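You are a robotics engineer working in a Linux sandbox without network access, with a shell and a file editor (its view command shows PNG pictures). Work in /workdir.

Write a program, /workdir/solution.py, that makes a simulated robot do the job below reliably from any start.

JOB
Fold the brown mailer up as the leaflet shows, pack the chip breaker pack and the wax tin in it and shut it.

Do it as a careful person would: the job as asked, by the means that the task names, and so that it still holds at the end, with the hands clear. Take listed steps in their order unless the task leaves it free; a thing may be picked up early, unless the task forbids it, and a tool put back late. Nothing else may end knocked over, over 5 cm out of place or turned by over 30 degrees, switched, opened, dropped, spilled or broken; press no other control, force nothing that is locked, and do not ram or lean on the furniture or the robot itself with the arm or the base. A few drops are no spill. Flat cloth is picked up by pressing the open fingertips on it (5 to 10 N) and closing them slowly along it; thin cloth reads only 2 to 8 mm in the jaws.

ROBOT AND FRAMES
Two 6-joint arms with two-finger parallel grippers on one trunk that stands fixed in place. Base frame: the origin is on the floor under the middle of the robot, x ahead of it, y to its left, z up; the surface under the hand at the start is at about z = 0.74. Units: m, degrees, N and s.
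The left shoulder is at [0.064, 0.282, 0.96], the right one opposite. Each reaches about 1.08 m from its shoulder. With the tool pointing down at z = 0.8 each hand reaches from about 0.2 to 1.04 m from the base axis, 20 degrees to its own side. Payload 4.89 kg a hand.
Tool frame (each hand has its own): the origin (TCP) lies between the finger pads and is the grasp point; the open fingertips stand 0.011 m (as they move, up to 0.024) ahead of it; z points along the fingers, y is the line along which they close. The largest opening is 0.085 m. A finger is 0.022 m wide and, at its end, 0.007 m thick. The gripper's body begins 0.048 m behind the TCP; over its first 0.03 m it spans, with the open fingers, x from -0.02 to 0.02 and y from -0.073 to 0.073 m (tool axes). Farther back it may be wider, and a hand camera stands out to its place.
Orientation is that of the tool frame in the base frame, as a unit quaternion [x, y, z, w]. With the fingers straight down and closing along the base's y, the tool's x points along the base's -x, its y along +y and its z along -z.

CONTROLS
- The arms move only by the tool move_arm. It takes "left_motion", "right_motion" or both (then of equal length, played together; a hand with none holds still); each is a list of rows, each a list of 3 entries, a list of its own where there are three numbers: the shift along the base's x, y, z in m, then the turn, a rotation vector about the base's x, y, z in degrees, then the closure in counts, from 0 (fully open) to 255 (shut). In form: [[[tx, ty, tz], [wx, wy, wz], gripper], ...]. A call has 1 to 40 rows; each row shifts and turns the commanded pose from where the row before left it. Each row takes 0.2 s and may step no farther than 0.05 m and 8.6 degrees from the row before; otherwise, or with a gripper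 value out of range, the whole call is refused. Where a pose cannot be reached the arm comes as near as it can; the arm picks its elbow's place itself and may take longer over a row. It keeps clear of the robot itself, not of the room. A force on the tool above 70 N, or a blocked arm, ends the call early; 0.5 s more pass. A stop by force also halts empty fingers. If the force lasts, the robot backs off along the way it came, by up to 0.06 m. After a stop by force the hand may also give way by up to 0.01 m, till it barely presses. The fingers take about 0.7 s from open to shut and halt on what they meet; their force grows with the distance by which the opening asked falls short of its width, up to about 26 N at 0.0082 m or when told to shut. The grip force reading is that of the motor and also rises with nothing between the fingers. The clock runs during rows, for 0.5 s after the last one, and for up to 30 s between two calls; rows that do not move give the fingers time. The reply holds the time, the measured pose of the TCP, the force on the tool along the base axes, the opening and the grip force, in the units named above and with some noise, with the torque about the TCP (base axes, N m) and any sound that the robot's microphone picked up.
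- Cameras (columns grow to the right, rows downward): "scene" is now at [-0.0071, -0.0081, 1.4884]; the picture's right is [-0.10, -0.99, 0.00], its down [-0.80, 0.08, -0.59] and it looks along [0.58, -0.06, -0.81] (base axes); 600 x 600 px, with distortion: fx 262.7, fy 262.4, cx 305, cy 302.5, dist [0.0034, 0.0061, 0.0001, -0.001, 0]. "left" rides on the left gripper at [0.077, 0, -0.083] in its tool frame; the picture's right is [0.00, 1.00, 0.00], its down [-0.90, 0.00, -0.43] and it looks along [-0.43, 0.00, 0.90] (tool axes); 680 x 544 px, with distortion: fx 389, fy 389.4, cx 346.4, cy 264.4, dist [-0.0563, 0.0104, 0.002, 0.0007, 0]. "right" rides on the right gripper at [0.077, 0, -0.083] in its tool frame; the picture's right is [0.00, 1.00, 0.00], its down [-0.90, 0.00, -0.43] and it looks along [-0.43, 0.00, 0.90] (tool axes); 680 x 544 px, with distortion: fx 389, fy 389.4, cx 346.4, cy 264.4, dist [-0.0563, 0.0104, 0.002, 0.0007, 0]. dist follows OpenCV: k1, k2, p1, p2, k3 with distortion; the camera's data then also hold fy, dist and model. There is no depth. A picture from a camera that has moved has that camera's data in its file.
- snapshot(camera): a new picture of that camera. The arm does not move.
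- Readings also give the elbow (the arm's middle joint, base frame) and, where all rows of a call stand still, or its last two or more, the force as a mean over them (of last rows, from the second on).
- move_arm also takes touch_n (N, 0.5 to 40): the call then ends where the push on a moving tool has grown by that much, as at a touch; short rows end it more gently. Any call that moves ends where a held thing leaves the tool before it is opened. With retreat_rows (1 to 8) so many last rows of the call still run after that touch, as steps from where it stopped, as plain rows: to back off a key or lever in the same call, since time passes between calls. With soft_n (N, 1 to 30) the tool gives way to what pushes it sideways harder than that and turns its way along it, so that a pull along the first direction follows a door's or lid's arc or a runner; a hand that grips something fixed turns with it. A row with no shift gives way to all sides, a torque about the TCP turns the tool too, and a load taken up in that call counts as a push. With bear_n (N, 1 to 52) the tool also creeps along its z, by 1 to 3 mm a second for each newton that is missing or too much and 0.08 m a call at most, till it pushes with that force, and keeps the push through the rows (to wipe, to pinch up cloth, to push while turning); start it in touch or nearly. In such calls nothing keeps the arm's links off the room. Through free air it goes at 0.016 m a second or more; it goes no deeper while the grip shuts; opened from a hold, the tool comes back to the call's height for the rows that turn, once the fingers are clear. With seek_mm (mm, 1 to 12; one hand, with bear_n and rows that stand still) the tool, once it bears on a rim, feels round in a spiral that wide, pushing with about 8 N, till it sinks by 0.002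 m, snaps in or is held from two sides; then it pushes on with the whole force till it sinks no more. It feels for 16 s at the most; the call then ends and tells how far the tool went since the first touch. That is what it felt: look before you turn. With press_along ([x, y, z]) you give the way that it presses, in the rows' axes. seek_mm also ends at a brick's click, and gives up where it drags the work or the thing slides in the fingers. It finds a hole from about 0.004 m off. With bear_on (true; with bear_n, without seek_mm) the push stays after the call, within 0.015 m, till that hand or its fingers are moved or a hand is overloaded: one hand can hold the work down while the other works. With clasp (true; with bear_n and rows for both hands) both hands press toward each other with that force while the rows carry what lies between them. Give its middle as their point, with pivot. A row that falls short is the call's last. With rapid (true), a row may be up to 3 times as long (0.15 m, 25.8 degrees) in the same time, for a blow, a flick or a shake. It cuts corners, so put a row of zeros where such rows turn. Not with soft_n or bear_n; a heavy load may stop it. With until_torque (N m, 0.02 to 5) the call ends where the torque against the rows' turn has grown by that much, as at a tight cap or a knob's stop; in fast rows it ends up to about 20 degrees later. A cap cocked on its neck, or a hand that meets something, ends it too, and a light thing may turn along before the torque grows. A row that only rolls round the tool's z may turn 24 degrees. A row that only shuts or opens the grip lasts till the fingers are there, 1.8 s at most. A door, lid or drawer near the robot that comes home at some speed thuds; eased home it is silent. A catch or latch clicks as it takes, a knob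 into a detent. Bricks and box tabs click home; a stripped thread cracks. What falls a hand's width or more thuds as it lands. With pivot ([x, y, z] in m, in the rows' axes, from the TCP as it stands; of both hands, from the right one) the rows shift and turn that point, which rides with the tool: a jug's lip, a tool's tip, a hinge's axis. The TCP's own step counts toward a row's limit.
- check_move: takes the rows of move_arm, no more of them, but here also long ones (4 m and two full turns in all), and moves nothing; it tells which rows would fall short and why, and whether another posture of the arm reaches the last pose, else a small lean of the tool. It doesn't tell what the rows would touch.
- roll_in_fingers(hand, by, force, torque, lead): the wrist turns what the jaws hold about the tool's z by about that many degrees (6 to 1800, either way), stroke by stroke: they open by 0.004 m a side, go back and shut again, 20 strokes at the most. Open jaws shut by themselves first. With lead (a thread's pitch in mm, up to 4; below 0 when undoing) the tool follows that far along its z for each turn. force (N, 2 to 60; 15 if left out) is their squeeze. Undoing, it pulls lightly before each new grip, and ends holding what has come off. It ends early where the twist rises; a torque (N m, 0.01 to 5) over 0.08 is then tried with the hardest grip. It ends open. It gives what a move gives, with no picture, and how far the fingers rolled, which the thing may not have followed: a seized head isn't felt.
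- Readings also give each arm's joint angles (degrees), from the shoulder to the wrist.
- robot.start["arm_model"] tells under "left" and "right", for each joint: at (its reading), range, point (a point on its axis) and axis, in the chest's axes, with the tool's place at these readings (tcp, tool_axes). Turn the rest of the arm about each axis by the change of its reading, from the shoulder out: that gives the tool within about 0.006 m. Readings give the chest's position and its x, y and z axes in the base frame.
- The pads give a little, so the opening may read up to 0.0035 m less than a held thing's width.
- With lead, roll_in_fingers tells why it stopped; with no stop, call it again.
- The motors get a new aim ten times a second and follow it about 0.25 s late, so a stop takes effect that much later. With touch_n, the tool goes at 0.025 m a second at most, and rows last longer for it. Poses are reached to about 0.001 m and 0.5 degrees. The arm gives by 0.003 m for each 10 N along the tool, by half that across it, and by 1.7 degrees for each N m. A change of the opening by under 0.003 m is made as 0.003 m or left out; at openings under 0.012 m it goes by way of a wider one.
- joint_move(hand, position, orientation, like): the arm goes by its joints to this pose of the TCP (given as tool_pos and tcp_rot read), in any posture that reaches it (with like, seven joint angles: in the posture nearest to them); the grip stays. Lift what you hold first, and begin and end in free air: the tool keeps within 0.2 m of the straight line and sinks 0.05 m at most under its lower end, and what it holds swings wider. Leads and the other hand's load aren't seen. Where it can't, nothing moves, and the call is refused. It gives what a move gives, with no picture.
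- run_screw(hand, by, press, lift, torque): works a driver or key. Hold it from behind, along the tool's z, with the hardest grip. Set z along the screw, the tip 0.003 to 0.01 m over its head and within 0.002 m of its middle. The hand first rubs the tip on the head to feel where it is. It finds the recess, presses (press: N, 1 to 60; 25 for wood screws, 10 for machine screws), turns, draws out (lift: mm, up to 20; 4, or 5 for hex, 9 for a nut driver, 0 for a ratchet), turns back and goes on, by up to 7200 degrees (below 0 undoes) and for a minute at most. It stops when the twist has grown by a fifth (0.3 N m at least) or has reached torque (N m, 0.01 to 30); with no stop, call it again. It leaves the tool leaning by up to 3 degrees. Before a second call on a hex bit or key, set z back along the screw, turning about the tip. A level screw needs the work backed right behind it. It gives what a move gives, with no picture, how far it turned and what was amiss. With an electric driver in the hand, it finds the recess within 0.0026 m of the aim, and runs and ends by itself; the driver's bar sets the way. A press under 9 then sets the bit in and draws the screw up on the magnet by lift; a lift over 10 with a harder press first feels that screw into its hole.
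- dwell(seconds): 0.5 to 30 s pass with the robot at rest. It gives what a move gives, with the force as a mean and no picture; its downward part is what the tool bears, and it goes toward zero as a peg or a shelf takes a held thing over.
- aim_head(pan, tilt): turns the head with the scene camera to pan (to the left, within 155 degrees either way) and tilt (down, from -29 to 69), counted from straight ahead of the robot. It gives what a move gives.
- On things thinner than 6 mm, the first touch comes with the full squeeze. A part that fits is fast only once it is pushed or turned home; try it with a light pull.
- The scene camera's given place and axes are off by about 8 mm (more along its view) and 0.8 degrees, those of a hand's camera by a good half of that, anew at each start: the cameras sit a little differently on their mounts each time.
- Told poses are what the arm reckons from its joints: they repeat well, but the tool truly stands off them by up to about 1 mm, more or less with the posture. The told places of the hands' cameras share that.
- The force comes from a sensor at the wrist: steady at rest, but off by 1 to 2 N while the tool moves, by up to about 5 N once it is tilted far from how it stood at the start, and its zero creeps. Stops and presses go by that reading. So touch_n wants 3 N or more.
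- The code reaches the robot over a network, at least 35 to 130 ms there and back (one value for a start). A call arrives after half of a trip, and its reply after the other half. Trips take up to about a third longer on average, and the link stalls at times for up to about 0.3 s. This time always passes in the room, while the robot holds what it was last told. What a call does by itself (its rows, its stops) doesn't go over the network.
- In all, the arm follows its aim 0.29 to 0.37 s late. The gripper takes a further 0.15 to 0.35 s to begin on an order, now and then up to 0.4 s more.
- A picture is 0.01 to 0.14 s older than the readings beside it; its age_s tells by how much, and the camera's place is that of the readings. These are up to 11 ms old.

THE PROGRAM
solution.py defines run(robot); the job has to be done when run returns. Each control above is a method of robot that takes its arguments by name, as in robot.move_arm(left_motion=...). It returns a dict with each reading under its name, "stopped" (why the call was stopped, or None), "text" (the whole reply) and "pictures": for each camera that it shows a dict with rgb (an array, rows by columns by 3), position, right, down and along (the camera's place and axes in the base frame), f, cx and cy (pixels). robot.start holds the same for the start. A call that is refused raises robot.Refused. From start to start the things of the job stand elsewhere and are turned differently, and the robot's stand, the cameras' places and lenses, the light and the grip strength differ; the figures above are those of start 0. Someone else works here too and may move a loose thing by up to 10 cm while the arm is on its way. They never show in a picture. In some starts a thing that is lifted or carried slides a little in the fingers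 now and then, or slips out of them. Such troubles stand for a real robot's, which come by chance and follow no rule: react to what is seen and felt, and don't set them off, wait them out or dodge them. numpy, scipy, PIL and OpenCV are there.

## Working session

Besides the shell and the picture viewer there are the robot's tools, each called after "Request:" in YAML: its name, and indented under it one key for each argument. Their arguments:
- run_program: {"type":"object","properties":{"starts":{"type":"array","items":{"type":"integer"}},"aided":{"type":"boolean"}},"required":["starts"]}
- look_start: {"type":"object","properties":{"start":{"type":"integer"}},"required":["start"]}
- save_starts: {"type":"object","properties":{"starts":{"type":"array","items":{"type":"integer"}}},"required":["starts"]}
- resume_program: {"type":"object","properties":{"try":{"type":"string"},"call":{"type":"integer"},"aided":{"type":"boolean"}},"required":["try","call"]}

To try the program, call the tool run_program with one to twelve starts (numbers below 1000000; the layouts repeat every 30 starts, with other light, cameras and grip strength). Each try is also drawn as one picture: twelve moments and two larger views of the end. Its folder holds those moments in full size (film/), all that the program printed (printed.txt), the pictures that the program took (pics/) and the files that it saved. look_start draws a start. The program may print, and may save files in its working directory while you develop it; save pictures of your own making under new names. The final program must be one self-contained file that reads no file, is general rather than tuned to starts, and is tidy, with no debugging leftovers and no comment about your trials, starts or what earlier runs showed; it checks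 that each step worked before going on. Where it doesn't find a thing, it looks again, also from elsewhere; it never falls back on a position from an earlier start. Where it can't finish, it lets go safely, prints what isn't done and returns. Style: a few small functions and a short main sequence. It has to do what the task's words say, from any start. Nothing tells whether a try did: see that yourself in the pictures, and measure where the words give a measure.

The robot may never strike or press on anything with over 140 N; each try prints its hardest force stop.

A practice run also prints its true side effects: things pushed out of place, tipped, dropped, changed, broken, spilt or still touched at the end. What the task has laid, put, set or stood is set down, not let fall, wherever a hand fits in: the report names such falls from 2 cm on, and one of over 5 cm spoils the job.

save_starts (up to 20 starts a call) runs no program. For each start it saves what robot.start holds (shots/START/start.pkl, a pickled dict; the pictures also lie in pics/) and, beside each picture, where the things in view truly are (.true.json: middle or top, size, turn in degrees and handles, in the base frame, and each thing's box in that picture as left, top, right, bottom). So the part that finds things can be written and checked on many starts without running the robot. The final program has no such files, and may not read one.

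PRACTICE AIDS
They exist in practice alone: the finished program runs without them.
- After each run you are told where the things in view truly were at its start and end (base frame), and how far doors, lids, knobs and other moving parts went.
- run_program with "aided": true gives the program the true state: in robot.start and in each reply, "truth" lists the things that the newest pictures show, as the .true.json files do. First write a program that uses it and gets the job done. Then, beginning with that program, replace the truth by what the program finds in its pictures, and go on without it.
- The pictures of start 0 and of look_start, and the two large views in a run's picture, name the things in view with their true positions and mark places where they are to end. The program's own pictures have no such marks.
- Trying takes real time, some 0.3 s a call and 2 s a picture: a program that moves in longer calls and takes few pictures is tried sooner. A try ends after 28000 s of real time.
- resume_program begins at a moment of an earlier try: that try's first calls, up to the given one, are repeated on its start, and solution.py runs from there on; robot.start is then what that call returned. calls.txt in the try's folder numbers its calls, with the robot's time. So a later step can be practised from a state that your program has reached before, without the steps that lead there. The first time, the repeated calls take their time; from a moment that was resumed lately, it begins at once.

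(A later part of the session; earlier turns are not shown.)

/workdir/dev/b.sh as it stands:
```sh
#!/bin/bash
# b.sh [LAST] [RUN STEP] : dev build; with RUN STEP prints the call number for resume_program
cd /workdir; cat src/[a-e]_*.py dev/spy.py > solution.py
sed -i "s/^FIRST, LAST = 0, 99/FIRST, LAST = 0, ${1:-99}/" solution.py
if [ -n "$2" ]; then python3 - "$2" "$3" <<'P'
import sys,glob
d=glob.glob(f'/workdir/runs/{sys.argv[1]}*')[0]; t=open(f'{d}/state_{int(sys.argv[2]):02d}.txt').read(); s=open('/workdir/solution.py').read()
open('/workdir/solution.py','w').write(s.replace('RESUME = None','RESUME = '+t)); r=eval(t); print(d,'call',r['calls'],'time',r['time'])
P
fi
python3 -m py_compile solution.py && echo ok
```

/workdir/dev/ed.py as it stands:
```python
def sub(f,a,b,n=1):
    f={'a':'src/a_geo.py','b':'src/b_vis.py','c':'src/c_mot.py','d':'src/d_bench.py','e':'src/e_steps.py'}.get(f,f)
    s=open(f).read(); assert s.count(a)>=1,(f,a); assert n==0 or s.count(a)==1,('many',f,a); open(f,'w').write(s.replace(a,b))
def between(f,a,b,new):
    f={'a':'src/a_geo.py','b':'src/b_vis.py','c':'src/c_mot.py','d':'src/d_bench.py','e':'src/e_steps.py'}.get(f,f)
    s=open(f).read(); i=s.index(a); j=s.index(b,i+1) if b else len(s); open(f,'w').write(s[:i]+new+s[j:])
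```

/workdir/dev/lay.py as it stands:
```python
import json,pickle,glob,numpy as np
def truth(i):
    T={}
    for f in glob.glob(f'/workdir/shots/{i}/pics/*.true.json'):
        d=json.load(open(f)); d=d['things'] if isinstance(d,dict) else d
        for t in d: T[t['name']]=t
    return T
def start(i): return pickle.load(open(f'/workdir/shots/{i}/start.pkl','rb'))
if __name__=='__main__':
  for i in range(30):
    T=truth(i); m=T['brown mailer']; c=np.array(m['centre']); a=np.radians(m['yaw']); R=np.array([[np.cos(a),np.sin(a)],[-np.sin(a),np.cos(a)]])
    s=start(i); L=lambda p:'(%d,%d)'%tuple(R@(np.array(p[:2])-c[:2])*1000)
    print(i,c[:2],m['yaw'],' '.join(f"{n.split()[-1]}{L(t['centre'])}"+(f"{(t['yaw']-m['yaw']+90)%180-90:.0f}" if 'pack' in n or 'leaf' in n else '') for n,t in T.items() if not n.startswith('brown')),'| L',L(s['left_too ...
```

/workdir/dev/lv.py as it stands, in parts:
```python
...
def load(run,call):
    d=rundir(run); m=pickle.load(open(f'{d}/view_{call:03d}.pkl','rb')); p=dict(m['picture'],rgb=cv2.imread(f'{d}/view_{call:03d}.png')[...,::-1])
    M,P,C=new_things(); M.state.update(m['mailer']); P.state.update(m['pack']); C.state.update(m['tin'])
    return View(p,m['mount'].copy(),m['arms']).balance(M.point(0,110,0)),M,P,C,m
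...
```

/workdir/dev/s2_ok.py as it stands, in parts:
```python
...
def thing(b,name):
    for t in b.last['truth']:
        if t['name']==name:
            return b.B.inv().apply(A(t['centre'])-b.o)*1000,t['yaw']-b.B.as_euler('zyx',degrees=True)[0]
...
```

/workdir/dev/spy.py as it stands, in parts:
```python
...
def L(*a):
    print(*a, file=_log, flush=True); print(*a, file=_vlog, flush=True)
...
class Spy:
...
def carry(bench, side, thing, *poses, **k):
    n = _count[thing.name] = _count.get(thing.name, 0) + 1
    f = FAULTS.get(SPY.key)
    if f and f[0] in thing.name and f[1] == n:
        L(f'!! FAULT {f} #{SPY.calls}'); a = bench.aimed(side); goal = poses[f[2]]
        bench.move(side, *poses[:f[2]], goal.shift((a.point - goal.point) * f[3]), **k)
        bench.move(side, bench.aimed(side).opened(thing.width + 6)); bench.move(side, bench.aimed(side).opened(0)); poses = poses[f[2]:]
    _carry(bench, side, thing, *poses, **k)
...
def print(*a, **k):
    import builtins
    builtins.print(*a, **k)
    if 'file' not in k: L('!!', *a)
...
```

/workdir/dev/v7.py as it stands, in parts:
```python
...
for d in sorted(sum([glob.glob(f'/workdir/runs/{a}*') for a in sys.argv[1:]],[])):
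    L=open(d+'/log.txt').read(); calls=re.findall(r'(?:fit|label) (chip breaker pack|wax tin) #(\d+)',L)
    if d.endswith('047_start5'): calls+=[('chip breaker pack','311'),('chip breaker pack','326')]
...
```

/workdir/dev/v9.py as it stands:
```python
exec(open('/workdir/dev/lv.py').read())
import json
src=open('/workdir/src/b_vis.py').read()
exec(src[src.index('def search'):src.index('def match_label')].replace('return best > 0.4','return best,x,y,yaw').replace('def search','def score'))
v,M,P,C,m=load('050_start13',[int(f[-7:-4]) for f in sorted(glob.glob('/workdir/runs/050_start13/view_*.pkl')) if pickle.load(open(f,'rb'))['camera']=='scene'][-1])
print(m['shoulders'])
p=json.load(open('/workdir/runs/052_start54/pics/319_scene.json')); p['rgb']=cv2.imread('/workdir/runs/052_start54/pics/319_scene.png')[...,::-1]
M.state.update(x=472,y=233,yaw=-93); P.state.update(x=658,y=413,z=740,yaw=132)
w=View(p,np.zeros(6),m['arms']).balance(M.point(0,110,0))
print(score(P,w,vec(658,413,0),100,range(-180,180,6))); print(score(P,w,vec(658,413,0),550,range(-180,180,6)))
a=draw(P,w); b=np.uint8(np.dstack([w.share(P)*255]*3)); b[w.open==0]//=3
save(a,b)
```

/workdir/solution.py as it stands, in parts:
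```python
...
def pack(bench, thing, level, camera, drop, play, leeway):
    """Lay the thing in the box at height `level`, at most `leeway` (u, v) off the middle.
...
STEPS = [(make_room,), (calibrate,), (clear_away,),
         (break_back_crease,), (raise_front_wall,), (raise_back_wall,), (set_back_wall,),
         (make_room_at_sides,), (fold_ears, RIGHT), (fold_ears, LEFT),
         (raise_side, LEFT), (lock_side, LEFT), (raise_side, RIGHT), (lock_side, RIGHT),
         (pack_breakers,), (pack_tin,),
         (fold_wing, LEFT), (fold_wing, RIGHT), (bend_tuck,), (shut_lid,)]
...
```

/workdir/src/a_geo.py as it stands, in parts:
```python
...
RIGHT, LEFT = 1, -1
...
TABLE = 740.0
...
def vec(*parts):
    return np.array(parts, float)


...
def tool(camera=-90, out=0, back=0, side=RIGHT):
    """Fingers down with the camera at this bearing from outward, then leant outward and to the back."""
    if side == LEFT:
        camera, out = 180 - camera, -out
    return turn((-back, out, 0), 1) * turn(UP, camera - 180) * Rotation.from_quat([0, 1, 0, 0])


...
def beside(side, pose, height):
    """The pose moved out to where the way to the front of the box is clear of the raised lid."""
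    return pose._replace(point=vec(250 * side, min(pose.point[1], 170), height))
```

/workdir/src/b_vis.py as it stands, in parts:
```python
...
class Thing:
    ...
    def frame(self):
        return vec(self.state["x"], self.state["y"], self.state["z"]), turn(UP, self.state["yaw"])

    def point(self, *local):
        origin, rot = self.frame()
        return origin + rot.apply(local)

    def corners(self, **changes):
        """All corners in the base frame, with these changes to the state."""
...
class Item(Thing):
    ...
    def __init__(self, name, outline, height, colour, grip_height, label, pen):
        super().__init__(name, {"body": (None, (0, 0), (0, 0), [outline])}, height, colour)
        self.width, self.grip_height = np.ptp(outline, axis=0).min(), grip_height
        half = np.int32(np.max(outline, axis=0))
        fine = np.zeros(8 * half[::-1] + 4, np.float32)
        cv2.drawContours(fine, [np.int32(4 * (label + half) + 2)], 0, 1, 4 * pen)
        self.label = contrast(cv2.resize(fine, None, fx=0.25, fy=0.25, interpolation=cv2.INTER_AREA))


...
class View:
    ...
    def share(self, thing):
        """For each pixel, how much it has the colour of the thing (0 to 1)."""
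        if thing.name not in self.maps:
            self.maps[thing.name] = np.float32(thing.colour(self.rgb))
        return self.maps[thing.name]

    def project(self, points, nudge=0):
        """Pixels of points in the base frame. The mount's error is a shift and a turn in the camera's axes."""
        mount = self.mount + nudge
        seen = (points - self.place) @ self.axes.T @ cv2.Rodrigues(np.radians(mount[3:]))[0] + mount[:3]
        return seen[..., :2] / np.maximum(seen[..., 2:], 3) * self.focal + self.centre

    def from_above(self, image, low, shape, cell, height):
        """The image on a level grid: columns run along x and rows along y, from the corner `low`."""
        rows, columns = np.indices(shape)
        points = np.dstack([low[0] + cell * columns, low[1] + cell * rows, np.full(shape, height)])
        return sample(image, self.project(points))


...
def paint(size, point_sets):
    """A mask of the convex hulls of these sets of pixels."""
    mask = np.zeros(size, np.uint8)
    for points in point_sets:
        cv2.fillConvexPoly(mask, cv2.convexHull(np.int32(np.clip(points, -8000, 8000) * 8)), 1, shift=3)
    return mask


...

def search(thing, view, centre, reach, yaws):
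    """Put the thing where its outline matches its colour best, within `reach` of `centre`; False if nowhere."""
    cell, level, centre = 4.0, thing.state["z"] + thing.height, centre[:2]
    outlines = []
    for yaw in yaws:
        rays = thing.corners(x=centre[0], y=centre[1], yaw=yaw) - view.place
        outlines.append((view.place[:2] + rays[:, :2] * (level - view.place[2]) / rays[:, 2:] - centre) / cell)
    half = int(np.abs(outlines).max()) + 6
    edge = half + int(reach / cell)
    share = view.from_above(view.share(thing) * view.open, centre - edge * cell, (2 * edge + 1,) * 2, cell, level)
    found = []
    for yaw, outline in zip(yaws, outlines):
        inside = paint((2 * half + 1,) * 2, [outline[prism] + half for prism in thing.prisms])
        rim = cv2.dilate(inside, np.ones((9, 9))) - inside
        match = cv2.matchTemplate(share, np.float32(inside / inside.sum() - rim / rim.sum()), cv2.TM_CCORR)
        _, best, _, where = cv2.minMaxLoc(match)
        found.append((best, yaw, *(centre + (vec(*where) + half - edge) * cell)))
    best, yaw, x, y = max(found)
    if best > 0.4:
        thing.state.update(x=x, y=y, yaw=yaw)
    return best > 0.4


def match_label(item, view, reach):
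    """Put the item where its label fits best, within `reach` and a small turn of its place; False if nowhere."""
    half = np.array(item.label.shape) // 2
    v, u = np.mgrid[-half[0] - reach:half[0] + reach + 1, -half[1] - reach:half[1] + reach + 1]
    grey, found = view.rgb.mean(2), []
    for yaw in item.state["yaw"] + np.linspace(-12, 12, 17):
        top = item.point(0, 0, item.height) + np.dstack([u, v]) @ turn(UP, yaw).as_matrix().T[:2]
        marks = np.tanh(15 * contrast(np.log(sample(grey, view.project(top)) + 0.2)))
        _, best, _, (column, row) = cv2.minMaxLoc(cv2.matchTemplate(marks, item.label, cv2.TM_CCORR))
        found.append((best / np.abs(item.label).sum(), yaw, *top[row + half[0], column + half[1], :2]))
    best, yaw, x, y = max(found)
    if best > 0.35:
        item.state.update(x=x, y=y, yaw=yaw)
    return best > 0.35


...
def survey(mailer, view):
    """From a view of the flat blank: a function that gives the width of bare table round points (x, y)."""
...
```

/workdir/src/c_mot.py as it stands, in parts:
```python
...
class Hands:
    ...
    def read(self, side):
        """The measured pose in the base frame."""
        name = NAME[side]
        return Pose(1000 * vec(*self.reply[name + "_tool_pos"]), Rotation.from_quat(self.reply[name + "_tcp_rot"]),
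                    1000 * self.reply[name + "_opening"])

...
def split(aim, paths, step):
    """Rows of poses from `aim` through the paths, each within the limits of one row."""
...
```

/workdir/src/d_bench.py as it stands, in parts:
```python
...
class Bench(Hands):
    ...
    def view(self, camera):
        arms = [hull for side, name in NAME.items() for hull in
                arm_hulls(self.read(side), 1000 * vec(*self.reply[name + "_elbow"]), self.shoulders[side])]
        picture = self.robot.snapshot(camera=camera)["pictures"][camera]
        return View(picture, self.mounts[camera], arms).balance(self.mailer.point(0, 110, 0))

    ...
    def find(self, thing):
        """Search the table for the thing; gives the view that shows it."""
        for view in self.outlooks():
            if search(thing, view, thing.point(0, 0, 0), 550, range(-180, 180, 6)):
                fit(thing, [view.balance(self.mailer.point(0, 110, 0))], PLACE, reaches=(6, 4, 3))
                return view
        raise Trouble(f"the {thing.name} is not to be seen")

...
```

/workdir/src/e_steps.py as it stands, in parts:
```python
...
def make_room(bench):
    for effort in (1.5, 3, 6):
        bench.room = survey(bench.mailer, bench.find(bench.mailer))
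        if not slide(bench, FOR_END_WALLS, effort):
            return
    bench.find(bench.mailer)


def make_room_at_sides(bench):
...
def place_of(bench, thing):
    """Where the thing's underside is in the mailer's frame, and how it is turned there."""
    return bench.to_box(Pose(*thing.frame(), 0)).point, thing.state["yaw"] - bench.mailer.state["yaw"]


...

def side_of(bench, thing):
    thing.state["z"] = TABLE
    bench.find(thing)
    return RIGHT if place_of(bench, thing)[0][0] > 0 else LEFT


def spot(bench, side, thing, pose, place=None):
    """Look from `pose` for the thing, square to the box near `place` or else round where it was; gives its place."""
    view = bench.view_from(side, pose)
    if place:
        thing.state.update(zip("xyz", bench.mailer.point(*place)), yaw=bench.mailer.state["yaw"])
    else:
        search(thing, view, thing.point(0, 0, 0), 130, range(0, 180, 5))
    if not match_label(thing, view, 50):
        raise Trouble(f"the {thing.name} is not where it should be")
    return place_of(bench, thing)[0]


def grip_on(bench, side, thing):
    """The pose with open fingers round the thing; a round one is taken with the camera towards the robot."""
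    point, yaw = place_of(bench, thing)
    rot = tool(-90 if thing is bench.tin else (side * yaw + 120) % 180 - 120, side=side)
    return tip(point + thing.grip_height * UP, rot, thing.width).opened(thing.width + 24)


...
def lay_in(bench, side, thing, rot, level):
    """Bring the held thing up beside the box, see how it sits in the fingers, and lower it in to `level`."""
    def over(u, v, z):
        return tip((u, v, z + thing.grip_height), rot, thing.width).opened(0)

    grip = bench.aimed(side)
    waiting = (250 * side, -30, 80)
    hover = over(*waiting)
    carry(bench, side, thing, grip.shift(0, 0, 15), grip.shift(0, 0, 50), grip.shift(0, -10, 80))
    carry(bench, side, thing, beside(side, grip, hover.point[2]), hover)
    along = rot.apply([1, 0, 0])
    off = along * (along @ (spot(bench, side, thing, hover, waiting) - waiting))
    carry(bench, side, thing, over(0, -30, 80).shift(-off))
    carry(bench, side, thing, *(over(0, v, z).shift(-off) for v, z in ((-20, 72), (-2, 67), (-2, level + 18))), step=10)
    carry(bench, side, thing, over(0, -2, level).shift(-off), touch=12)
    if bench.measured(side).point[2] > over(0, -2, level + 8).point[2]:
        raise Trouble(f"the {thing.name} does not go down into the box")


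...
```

View /workdir/v/a.png

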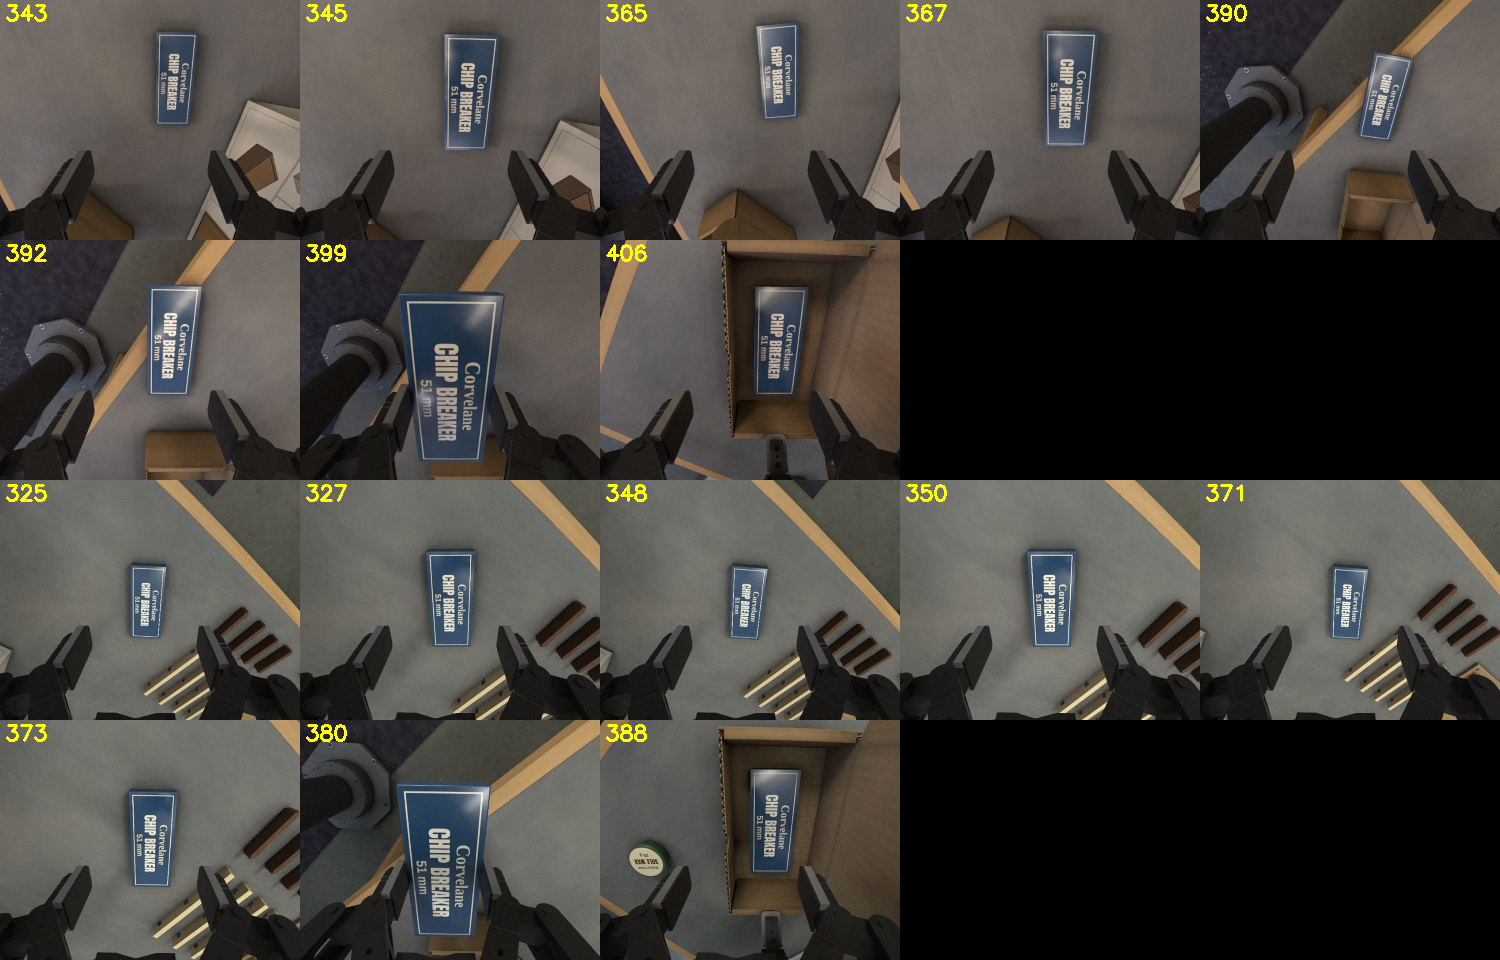

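```bash
cd /workdir && cp -r src dev/src_v1 && python3 - <<'E'
exec(open('dev/ed.py').read())
between('b','    share = view.from_above(view.share(thing) * view.open','    best, yaw, x, y = max(found)\n    if best > 0.4','''    share, seen = (view.from_above(image, centre - edge * cell, (2 * edge + 1,) * 2, cell, level)
                   for image in (view.share(thing), view.open))
    if isinstance(thing, Item):  # A blob that is far too large is something else.
        _, blobs, sizes, _ = cv2.connectedComponentsWithStats(np.uint8(share > 0.5))
        seen[(blobs > 0) & (sizes[blobs, cv2.CC_STAT_AREA] * cell ** 2 > 4 * thing.label.size)] = 0
    found = []
    for yaw, outline in zip(yaws, outlines):
        inside = np.float32(paint((2 * half + 1,) * 2, [outline[prism] + half for prism in thing.prisms]))
        rim = cv2.dilate(inside, np.ones((9, 9))) - inside
        match = (cv2.matchTemplate(share * seen, inside / inside.sum(), cv2.TM_CCORR)
                 - cv2.matchTemplate(share, rim / rim.sum(), cv2.TM_CCORR))
        _, best, _, where = cv2.minMaxLoc(match)
        found.append((best, yaw, *(centre + (vec(*where) + half - edge) * cell)))
''')
sub('b','''        half = np.int32(np.max(outline, axis=0))
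''','''        self.undisturbed = False
        half = np.int32(np.max(outline, axis=0))
''')
between('e','def side_of(bench, thing):','def spot(','''def side_of(bench, thing):
    """On which side of the mailer the thing lies; it is searched for anew unless it was seen and left alone."""
    if not thing.undisturbed:
        thing.state["z"] = TABLE
        bench.find(thing)
    thing.undisturbed = False
    return RIGHT if place_of(bench, thing)[0][0] > 0 else LEFT


''')
sub('e','''    rot = tool(-90 if thing is bench.tin else (side * yaw + 120) % 180 - 120, side=side)
''','''    u, v, _ = bench.mailer.frame()[1].inv().apply(thing.point(0, 0, 0) - bench.shoulders[side])
    limit = min(60, np.degrees(np.arctan2(v, u * side)) - 22)  # The camera cannot face away from the shoulder.
    rot = tool(-90 if thing is bench.tin else limit - (limit - side * yaw) % 180, side=side)
''')
sub('e','''                bench.room = survey(bench.mailer, bench.find(bench.mailer))


def lay_in''','''                bench.room = survey(bench.mailer, bench.find(bench.mailer))
                continue
        thing.undisturbed = True


def lay_in''')
sub('e','waiting = (250 * side, -30, 80)','waiting = (180 * side, -30, 80)')
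sub('e','''    carry(bench, side, thing, beside(side, grip, hover.point[2]), hover)
''','''    round_wing = [beside(side, grip, hover.point[2]), over(225 * side, 15, 80)] if grip.point[1] > 0 else []
    carry(bench, side, thing, *round_wing, hover)
''')
E
python3 dev/v9.py; sed -n '/^def spy_attempt/,$p' dev/spy.py; ls shots/0; cat dev/v1.py | head -40
```

```text
{1: array([  60. , -420.1,  960. ]), -1: array([ 60. , 419.9, 960. ])}
(0.28237810730934143, np.float64(646.0), np.float64(433.0), 138)
(0.28237807750701904, np.float64(642.0), np.float64(437.0), 138)
def spy_attempt(b, step, *args):
    n = STEPS.index((step, *args))
    if RESUME and n < RESUME['step'] or n < FIRST or n > LAST: return
    if RESUME and n == RESUME['step']:
        for k in ('mailer', 'pack', 'tin'): getattr(b, k.replace('pack', 'breakers')).state.update(RESUME[k])
        for k, m in RESUME['mounts'].items(): b.mounts[k][:] = m
        for side in NAME: b.aim[side] = b.aim[side].opened(RESUME['widths'][side])
    fl = lambda d: {k: float(v) for k, v in d.items()}
    open(f'state_{n:02d}.txt', 'w').write(repr(dict(step=n, calls=SPY.calls, time=SPY.t, mailer=fl(b.mailer.state), pack=fl(b.breakers.state), tin=fl(b.tin.state), mounts={k: m.tolist() for k, m in b.mounts.items()},
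        widths={side: float(b.aim[side].width) for side in NAME}, start={'arm_model': {k: {'point': [list(map(float, SPY.start['arm_model'][k]['point'][0]))]} for k in NAME.values()}})))
    L(f'== {n} {step.__name__} {args} #{SPY.calls} t={SPY.t:.0f}')
    _attempt(b, step, *args)
def print(*a, **k):
    import builtins
    builtins.print(*a, **k)
    if 'file' not in k: L('!!', *a)
def run(robot):
    global SPY
    SPY = Spy(robot); c = SPY.T.get('brown mailer', {}).get('centre', (0, 0)); SPY.key = min(FAULTS or [None], key=lambda k: k and np.hypot(k[0] - c[0], k[1] - c[1]))
    if SPY.key and np.hypot(SPY.key[0] - c[0], SPY.key[1] - c[1]) > 0.002: SPY.key = None
    try: _run(SPY)
    except Exception: L(traceback.format_exc())
    L(f'END #{SPY.calls} t={SPY.t:.0f}', ' '.join(f'{short(k)}={v:.0f}' for k, v in sorted(SPY.angles().items())))
Hands.send, Bench.look, fit, attempt, View.__init__, Bench.view = spy_send, spy_look, spy_fit, spy_attempt, spy_view, spy_bview
pics
start.pkl
exec(open('/workdir/dev/vt.py').read())
for i in range(30):
    s=start(i); T=truth(i); t0=time.time(); M,P,C=new_things(); mount=np.zeros(6)
    v=View(s['pictures']['scene'],mount,hulls(s),vec(550,0)); c=vec(550,0)
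    a=search(M,v,c,450,np.arange(-180,180,6)); c=(M.frame()[0]+M.frame()[1].apply([0,100,0]))[:2]
    v=View(s['pictures']['scene'],mount,hulls(s),c); p=search(P,v,c,520,np.arange(0,180,10)); q=search(C,v,c,520,[0])
    tp=T['chip breaker pack']; tc=T['wax tin']; e=xyz(P)-vec(*np.array(tp['centre'][:2])*1000,tp['yaw']); e[2]=(e[2]+90)%180-90; f=(xyz(C)[:2]-np.array(tc['centre'][:2])*1000)
    for t in (P,C): v.open&=~paint(v.size,[v.project(t.corners())+d for d in ((-6,-6),(6,6),(-6,6),(6,-6),(0,0))])
    print(f"{i}: {a:.2f} P {p:.2f}/{search(P,v,c,520,np.arange(0,180,10)):.2f} {np.abs(e).max():.0f} T {q:.2f}/{search(C,v,c,520,[0]):.2f} {np.abs(f).max():.0f}",end=' | ' if i%3<2 else '\n')
```

```bash
cd /workdir && cat > dev/v10.py <<'E'
exec(open('/workdir/dev/lv.py').read())
import multiprocessing as mp, os
cv2.setNumThreads(1)
src=open('/workdir/src/b_vis.py').read()
exec(src[src.index('def search'):src.index('def match_label')].replace('return best > 0.4','return best,x,y,yaw').replace('def search','def score'))
def one(d):
    run=d.split('/')[-1]; out=[]
    metas=[(int(f[-7:-4]),pickle.load(open(f,'rb'))) for f in sorted(glob.glob(d+'/view_*.pkl'))]
    sc=[c for c,m in metas if m['camera']=='scene']
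    late=[c for c in sc if c>200][:1]
    for c in sc[:1]+late:
        v,M,P,C,m=load(run,c); T=m['T']; row=f'{run[1:]:11s}#{c:3d}'
        for th,n in ((M,'brown mailer'),(P,'chip breaker pack'),(C,'wax tin')):
            if th is M and c>100 or n not in T: continue
            t=1000*vec(*T[n]['centre'][:2]); th.state['z']=740; cen=vec(500,0,0) if c<100 else vec(*t,0)
            s,x,y,_=score(th,v,cen,550,range(-180,180,6) if th is M else range(0,180,6) if th is P else [0]); e=np.hypot(x-t[0],y-t[1]); f=0
            if th is not M:
                th.state.update(x=t[0],y=t[1],yaw=T[n]['yaw']); keep=v.share(th).copy()
                v.maps[th.name]=keep*(1-cv2.dilate(paint(v.size,[v.project(th.corners())]),np.ones((15,15))))
                f=score(th,v,cen,550,range(0,180,12) if th is P else [0])[0]
            out.append((run,c,th.name,s,e,f))
    return out
ds=[d for d in sorted(glob.glob('/workdir/runs/04[89]*')+glob.glob('/workdir/runs/050*')) if os.path.exists(d+'/log.txt')]
R=sum(mp.Pool(4).map(one,ds),[])
for n in ('mailer','pack','tin'):
    r=[x for x in R if x[2]==n]; print(n,len(r),'true min',[(x[0],x[1],round(x[3],2)) for x in sorted(r,key=lambda x:x[3])[:4]],'\n  err max',[(x[0],x[1],round(x[4])) for x in sorted(r,key=lambda x:-x[4])[:3]],'\n  false max',[(x[0],x[1],round(x[5],2)) for x in sorted(r,key=lambda x:-x[5])[:4]])
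E
nproc; time timeout 500 python3 dev/v10.py
```

```text
2
mailer 31 true min [('050_start25', 2, 0.69), ('049_start12', 2, 0.71), ('049_start10', 2, 0.73), ('048_start5', 2, 0.75)] 
  err max [('049_start10', 2, 21), ('050_start21', 2, 20), ('050_start25', 2, 19)] 
  false max [('048_start11', 2, 0), ('048_start14', 2, 0), ('048_start17', 2, 0), ('048_start18', 2, 0)]
pack 59 true min [('050_start15', 276, 0.46), ('048_start11', 2, 0.59), ('048_start11', 289, 0.6), ('050_start15', 2, 0.62)] 
  err max [('049_start10', 2, 24), ('048_start17', 2, 23), ('048_start17', 271, 23)] 
  false max [('049_start6', 252, 0.34), ('049_start13', 2, 0.32), ('050_start13', 2, 0.32), ('049_start10', 2, 0.28)]
tin 59 true min [('049_start4', 2, 0.33), ('048_start4', 2, 0.36), ('048_start5', 273, 0.4), ('050_start15', 2, 0.64)] 
  err max [('049_start8', 2, 26), ('050_start23', 277, 23), ('050_start25', 2, 22)] 
  false max [('050_start19', 261, 0.27), ('050_start16', 2, 0.24), ('048_start14', 2, 0.23), ('050_start19', 2, 0.18)]
real	0m25.921s
user	0m47.513s
sys	0m1.720s
```

```bash
cd /workdir && dev/b.sh && cat >> solution.py <<'E'
_pb = pack_breakers
def pack_breakers(bench):
    if SPY.deep:
        bench.breakers.grip_height = 3; L('!! deep grip')
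        return pack(bench, bench.breakers, level=3, camera=0, drop=8, play=7, leeway=(5, 10))
    return _pb(bench)
STEPS[14] = (pack_breakers,)
_init = Spy.__init__
def _i(s, robot):
    _init(s, robot); c = s.T.get('brown mailer', {}).get('centre', (0, 0))
    s.deep = min(np.hypot(c[0] - x, c[1] - y) for x, y in ((0.559, 0.063), (0.658, 0.009))) < 0.002
Spy.__init__ = _i
E
python3 -m py_compile solution.py && echo ok; cat dev/dry2.py | head -30
```

```text
ok
ok
"offline reach check: dry2.py [layouts] ; poses from dev/goals.pkl, or x,y,yaw given as a:b:c"
import sys,glob,pickle; sys.path[:0]=['/workdir/dev']
for f in sorted(glob.glob('/workdir/src/[a-e]_*.py')): exec(open(f).read())
from lay import truth,start
from ik import Arm
import inspect
class R: 
    def __init__(s,i): s.start=start(i)
class Dry(Bench):
    def read(s,side): return s.aim[side] if hasattr(s,'aim') else Bench.read(s,side)
    def send(s,rows,touch=None):
        f=sys._getframe()
        while f.f_back.f_code.co_name!='attempt': f=f.f_back
        for r in rows: s.aim.update(r); s.rec.append((f'{s.step}',dict(s.aim),f.f_lineno-f.f_code.co_firstlineno))
        return len(rows),None
    def wait(s,t): pass
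    def force(s,side): return vec(0,-3,3)+vec(3*side,0,0)
    def push(s,side,normal,force,first,**k): s.move(side,s.aimed(side).shift(-normal*first*.6)); return True
    def view(s,c): return None
    def find(s,t): pass
    def measured(s,side): return s.aimed(side).opened(9.5)
    def look(s,side,unsure=()): s.view_from(side,lookout(side))
def spot(*a): pass
def carry(bench,side,thing,*p,**k): bench.move(side,*p)
def segd(P,Q):
    f=lambda P:np.vstack([np.linspace(a,b,8) for a,b in zip(P[:-1],P[1:])]); return np.linalg.norm(f(P)[:,None]-f(Q)[None],axis=2).min()
goals=pickle.load(open('/workdir/dev/goals.pkl','rb'))
def record(i,g):
    r=R(i); b=Dry(r); b.rec=[]; T=truth(i); b.mailer.state.update(x=g[0],y=g[1],yaw=g[2])
    for t,n in ((b.breakers,'chip breaker pack'),(b.tin,'wax tin')): t.state.update(x=1000*T[n]['centre'][0],y=1000*T[n]['centre'][1],yaw=T[n]['yaw'])
```

Request:
run_program:
  starts: [39,58,54,32,33,34,36,37,40,42]
  aided: true

```text
start 39: the program ran to its end; ended at 911 s after 405 calls; force stops 0; side effects: none; picture: runs/054_start39/film.png
truly, at the start (base frame, m): brown mailer middle [0.559, 0.063, 0.741], turned -118.0 degrees; chip breaker pack middle [0.908, 0.114, 0.748], turned -134.0 degrees; brown mailer inside top [0.563, 0.061, 0.743], turned -118.0 degrees; wax tin middle [0.484, -0.226, 0.748], turned -124.0 degrees; brown mailer left front ear middle [0.543, 0.206, 0.741], turned to -0.0 degrees (shut 90.0, open 0.0); ball of twine middle [0.704, -0.435, 0.775], turned -135.0 degrees; brown mailer left inner wall middle [0.65, 0.233, 0.741], turned to 0.0 degrees (shut 90.0, open 0.0); brown mailer left wall top middle [0.635, 0.205, 0.741], turned to 0.0 degrees (shut 90.0, open 0.0); brown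 mailer left outer wall middle [0.62, 0.176, 0.741], turned to -0.0 degrees (shut 90.0, open 0.0); brown mailer front wall middle [0.486, 0.102, 0.741], turned to 0.0 degrees (shut 90.0, open 0.0); mailer leaflet middle [0.862, -0.191, 0.873], turned -144.0 degrees; brown mailer right lid wing middle [0.655, -0.111, 0.741], turned to 0.0 degrees (shut 90.0, open 0.0); brown mailer left back ear middle [0.688, 0.129, 0.741], turned to 0.0 degrees (shut 90.0, open 0.0); brown mailer right back ear middle [0.576, -0.08, 0.741], turned to 0.0 degrees (shut 90.0, open 0.0); brown mailer right inner wall middle [0.469, -0.108, 0.741], turned to 0.0 degrees (shut 90.0, open 0.0); brown mailer right wall top middle [0.484, -0.079, 0.741], turned to 0.0 degrees (shut 90.0, open 0.0)
truly, at the end (base frame, m): brown mailer middle [0.578, 0.0, 0.741], turned -100.0 degrees; chip breaker pack middle [0.579, -0.001, 0.751], turned -101.0 degrees; brown mailer inside top [0.582, -0.001, 0.743], turned -100.0 degrees; wax tin middle [0.584, 0.001, 0.767], turned -124.0 degrees; brown mailer right wall top middle [0.561, -0.094, 0.8], turned to 92.0 degrees (shut 90.0, open 0.0); brown mailer left wall top middle [0.595, 0.094, 0.801], turned to 88.4 degrees (shut 90.0, open 0.0); brown mailer right outer wall middle [0.561, -0.097, 0.771], turned to 89.5 degrees (shut 90.0, open 0.0); brown mailer right lid wing middle [0.564, -0.082, 0.777], turned to 99.0 degrees (shut 90.0, open 0.0); brown mailer left outer wall middle [0.596, 0.097, 0.771], turned to 89.5 degrees (shut 90.0, open 0.0); brown mailer right inner wall middle [0.562, -0.09, 0.771], turned to 87.3 degrees (shut 90.0, open 0.0); brown mailer left lid wing middle [0.594, 0.083, 0.777], turned to 97.7 degrees (shut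 90.0, open 0.0); brown mailer right back ear middle [0.591, -0.099, 0.769], turned to 89.5 degrees (shut 90.0, open 0.0); brown mailer left inner wall middle [0.594, 0.09, 0.772], turned to 90.9 degrees (shut 90.0, open 0.0); brown mailer right front ear middle [0.531, -0.088, 0.77], turned to 89.5 degrees (shut 90.0, open 0.0); brown mailer lid middle [0.579, 0.0, 0.798], turned to 91.2 degrees (shut 90.0, open 0.0); brown mailer back wall middle [0.631, -0.009, 0.771], turned to 91.2 degrees (shut 90.0, open 0.0)
truly, parts that move: brown mailer left front ear turns from 90 (shut) to 0 (open) degrees: -0 at the start, -0.2 to 156.5 on the way, 91.1 at the end; brown mailer left inner wall turns from 90 (shut) to 0 (open) degrees: 0 at the start, 0 to 110.7 on the way, 90.9 at the end; brown mailer left wall top turns from 90 (shut) to 0 (open) degrees: 0 at the start, 0 to 94.8 on the way, 88.4 at the end; brown mailer left outer wall turns from 90 (shut) to 0 (open) degrees: -0 at the start, -0.1 to 90.5 on the way, 89.5 at the end; brown mailer front wall turns from 90 (shut) to 0 (open) degrees: 0 at the start, 0 to 133.4 on the way, 89.2 at the end; brown mailer right lid wing turns from 90 (shut) to 0 (open) degrees: 0 at the start, -1.1 to 166.6 on the way, 99 at the end; brown mailer left back ear turns from 90 (shut) to 0 (open) degrees: 0 at the start, -1.3 to 154.8 on the way, 91 at the end; brown mailer right back ear turns from 90 (shut) to 0 (open) degrees: 0 at the start, -1.3 to 153.6 on the way, 89.5 at the end
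The mailer is folded, packed and shut.

start 58: the program ran to its end; ended at 939 s after 396 calls; force stops 0; side effects: none; picture: runs/054_start58/film.png
truly, at the start (base frame, m): brown mailer middle [0.658, 0.009, 0.741], turned -98.0 degrees; chip breaker pack middle [0.833, 0.181, 0.748], turned -8.0 degrees; brown mailer inside top [0.662, 0.008, 0.743], turned -98.0 degrees; wax tin middle [0.428, -0.188, 0.748], turned -173.0 degrees; brown mailer right front ear middle [0.56, -0.097, 0.741], turned to -0.0 degrees (shut 90.0, open 0.0); brown mailer right inner wall middle [0.631, -0.183, 0.741], turned to 0.0 degrees (shut 90.0, open 0.0); brown mailer right wall top middle [0.636, -0.151, 0.741], turned to 0.0 degrees (shut 90.0, open 0.0); brown mailer right outer wall middle [0.64, -0.118, 0.741], turned to -0.0 degrees (shut 90.0, open 0.0); brown mailer left inner wall middle [0.686, 0.2, 0.741], turned to 0.0 degrees (shut 90.0, open 0.0); brown mailer left front ear middle [0.594, 0.138, 0.741], turned to -0.0 degrees (shut 90.0, open 0.0); brown mailer left wall top middle [0.681, 0.168, 0.741], turned to 0.0 degrees (shut 90.0, open 0.0); brown mailer left outer wall middle [0.676, 0.135, 0.741], turned to -0.0 degrees (shut 90.0, open 0.0); brown mailer right back ear middle [0.723, -0.12, 0.741], turned to 0.0 degrees (shut 90.0, open 0.0); brown mailer front wall middle [0.576, 0.02, 0.741], turned to 0.0 degrees (shut 90.0, open 0.0); brown mailer left back ear middle [0.756, 0.115, 0.741], turned to 0.0 degrees (shut 90.0, open 0.0); brown mailer back wall middle [0.741, -0.003, 0.741], turned to -0.0 degrees (shut 90.0, open 0.0)
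truly, at the end (base frame, m): brown mailer middle [0.603, -0.126, 0.741], turned -85.0 degrees; chip breaker pack middle [0.605, -0.128, 0.751], turned -84.0 degrees; brown mailer inside top [0.607, -0.126, 0.743], turned -85.0 degrees; wax tin middle [0.608, -0.124, 0.767], turned -173.0 degrees; brown mailer left wall top middle [0.594, -0.031, 0.801], turned to 86.4 degrees (shut 90.0, open 0.0); brown mailer right wall top middle [0.612, -0.221, 0.8], turned to 91.8 degrees (shut 90.0, open 0.0); brown mailer left lid wing middle [0.595, -0.043, 0.778], turned to 99.0 degrees (shut 90.0, open 0.0); brown mailer left outer wall middle [0.593, -0.028, 0.771], turned to 89.5 degrees (shut 90.0, open 0.0); brown mailer right lid wing middle [0.611, -0.21, 0.778], turned to 98.2 degrees (shut 90.0, open 0.0); brown mailer right outer wall middle [0.612, -0.224, 0.771], turned to 89.5 degrees (shut 90.0, open 0.0); brown mailer left inner wall middle [0.594, -0.035, 0.772], turned to 92.8 degrees (shut 90.0, open 0.0); brown mailer right inner wall middle [0.611, -0.217, 0.771], turned to 87.5 degrees (shut 90.0, open 0.0); brown mailer right back ear middle [0.641, -0.218, 0.769], turned to 89.5 degrees (shut 90.0, open 0.0); brown mailer right front ear middle [0.581, -0.224, 0.77], turned to 89.5 degrees (shut 90.0, open 0.0); mailer leaflet middle [0.86, -0.336, 0.873], turned -130.0 degrees; brown mailer lid middle [0.603, -0.126, 0.799], turned to 89.9 degrees (shut 90.0, open 0.0)
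truly, parts that move: brown mailer right front ear turns from 90 (shut) to 0 (open) degrees: -0 at the start, -0.2 to 158.5 on the way, 89.5 at the end; brown mailer right inner wall turns from 90 (shut) to 0 (open) degrees: 0 at the start, -0.1 to 119.7 on the way, 87.5 at the end; brown mailer right wall top turns from 90 (shut) to 0 (open) degrees: 0 at the start, 0 to 96.3 on the way, 91.8 at the end; brown mailer right outer wall turns from 90 (shut) to 0 (open) degrees: -0 at the start, -0.1 to 90.5 on the way, 89.5 at the end; brown mailer left inner wall turns from 90 (shut) to 0 (open) degrees: 0 at the start, 0 to 117.5 on the way, 92.8 at the end; brown mailer left front ear turns from 90 (shut) to 0 (open) degrees: -0 at the start, -0.1 to 157.1 on the way, 89.5 at the end; brown mailer left wall top turns from 90 (shut) to 0 (open) degrees: 0 at the start, 0 to 96.8 on the way, 86.4 at the end; brown mailer left outer wall turns from 90 (shut) to 0 (open) degrees: -0 at the start, -0.1 to 90.5 on the way, 89.5 at the end
The mailer is folded, packed and shut.

start 54: the program ran to its end; ended at 927 s after 400 calls; force stops 0; side effects: none; picture: runs/054_start54/film.png
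truly, at the start (base frame, m): brown mailer middle [0.401, 0.195, 0.741], turned -57.0 degrees; chip breaker pack middle [0.658, 0.413, 0.748], turned 132.0 degrees; brown mailer inside top [0.404, 0.197, 0.743], turned -57.0 degrees; wax tin middle [0.582, -0.144, 0.748], turned -106.0 degrees; brown mailer left lid wing middle [0.481, 0.377, 0.741], turned to 0.0 degrees (shut 90.0, open 0.0); brown mailer right inner wall middle [0.506, 0.033, 0.741], turned to 0.0 degrees (shut 90.0, open 0.0); brown mailer left back ear middle [0.405, 0.339, 0.741], turned to 0.0 degrees (shut 90.0, open 0.0); short lattice strip middle [0.503, 0.557, 0.75], turned -2.0 degrees; brown mailer right wall top middle [0.488, 0.06, 0.741], turned to 0.0 degrees (shut 90.0, open 0.0); brown mailer lid middle [0.539, 0.285, 0.741], turned to -0.0 degrees (shut 90.0, open 0.0); brown mailer right outer wall middle [0.47, 0.088, 0.741], turned to -0.0 degrees (shut 90.0, open 0.0); brown mailer tuck flap middle [0.605, 0.328, 0.741], turned to -0.0 degrees (shut 90.0, open 0.0); brown mailer right back ear middle [0.534, 0.14, 0.741], turned to 0.0 degrees (shut 90.0, open 0.0); short lattice strip middle [0.507, 0.603, 0.75], turned -1.0 degrees; walnut brace middle [0.348, 0.557, 0.75], turned 2.0 degrees; mailer leaflet middle [0.814, 0.093, 0.873], turned -90.0 degrees
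truly, at the end (base frame, m): brown mailer middle [0.486, 0.23, 0.741], turned -94.0 degrees; chip breaker pack middle [0.489, 0.23, 0.751], turned 86.0 degrees; brown mailer inside top [0.49, 0.23, 0.743], turned -94.0 degrees; wax tin middle [0.492, 0.233, 0.767], turned -105.0 degrees; brown mailer right wall top middle [0.48, 0.135, 0.8], turned to 92.1 degrees (shut 90.0, open 0.0); brown mailer left wall top middle [0.493, 0.325, 0.8], turned to 91.1 degrees (shut 90.0, open 0.0); brown mailer right outer wall middle [0.479, 0.132, 0.771], turned to 89.5 degrees (shut 90.0, open 0.0); brown mailer right lid wing middle [0.481, 0.146, 0.777], turned to 98.0 degrees (shut 90.0, open 0.0); brown mailer left outer wall middle [0.493, 0.328, 0.771], turned to 89.5 degrees (shut 90.0, open 0.0); brown mailer left lid wing middle [0.493, 0.314, 0.777], turned to 98.2 degrees (shut 90.0, open 0.0); brown mailer right inner wall middle [0.48, 0.139, 0.771], turned to 87.2 degrees (shut 90.0, open 0.0); brown mailer right back ear middle [0.509, 0.133, 0.769], turned to 89.5 degrees (shut 90.0, open 0.0); brown mailer left inner wall middle [0.492, 0.321, 0.771], turned to 88.2 degrees (shut 90.0, open 0.0); brown mailer right front ear middle [0.449, 0.137, 0.77], turned to 89.5 degrees (shut 90.0, open 0.0); brown mailer left front ear middle [0.462, 0.327, 0.77], turned to 89.6 degrees (shut 90.0, open 0.0); short lattice strip middle [0.503, 0.557, 0.75], turned -2.0 degrees
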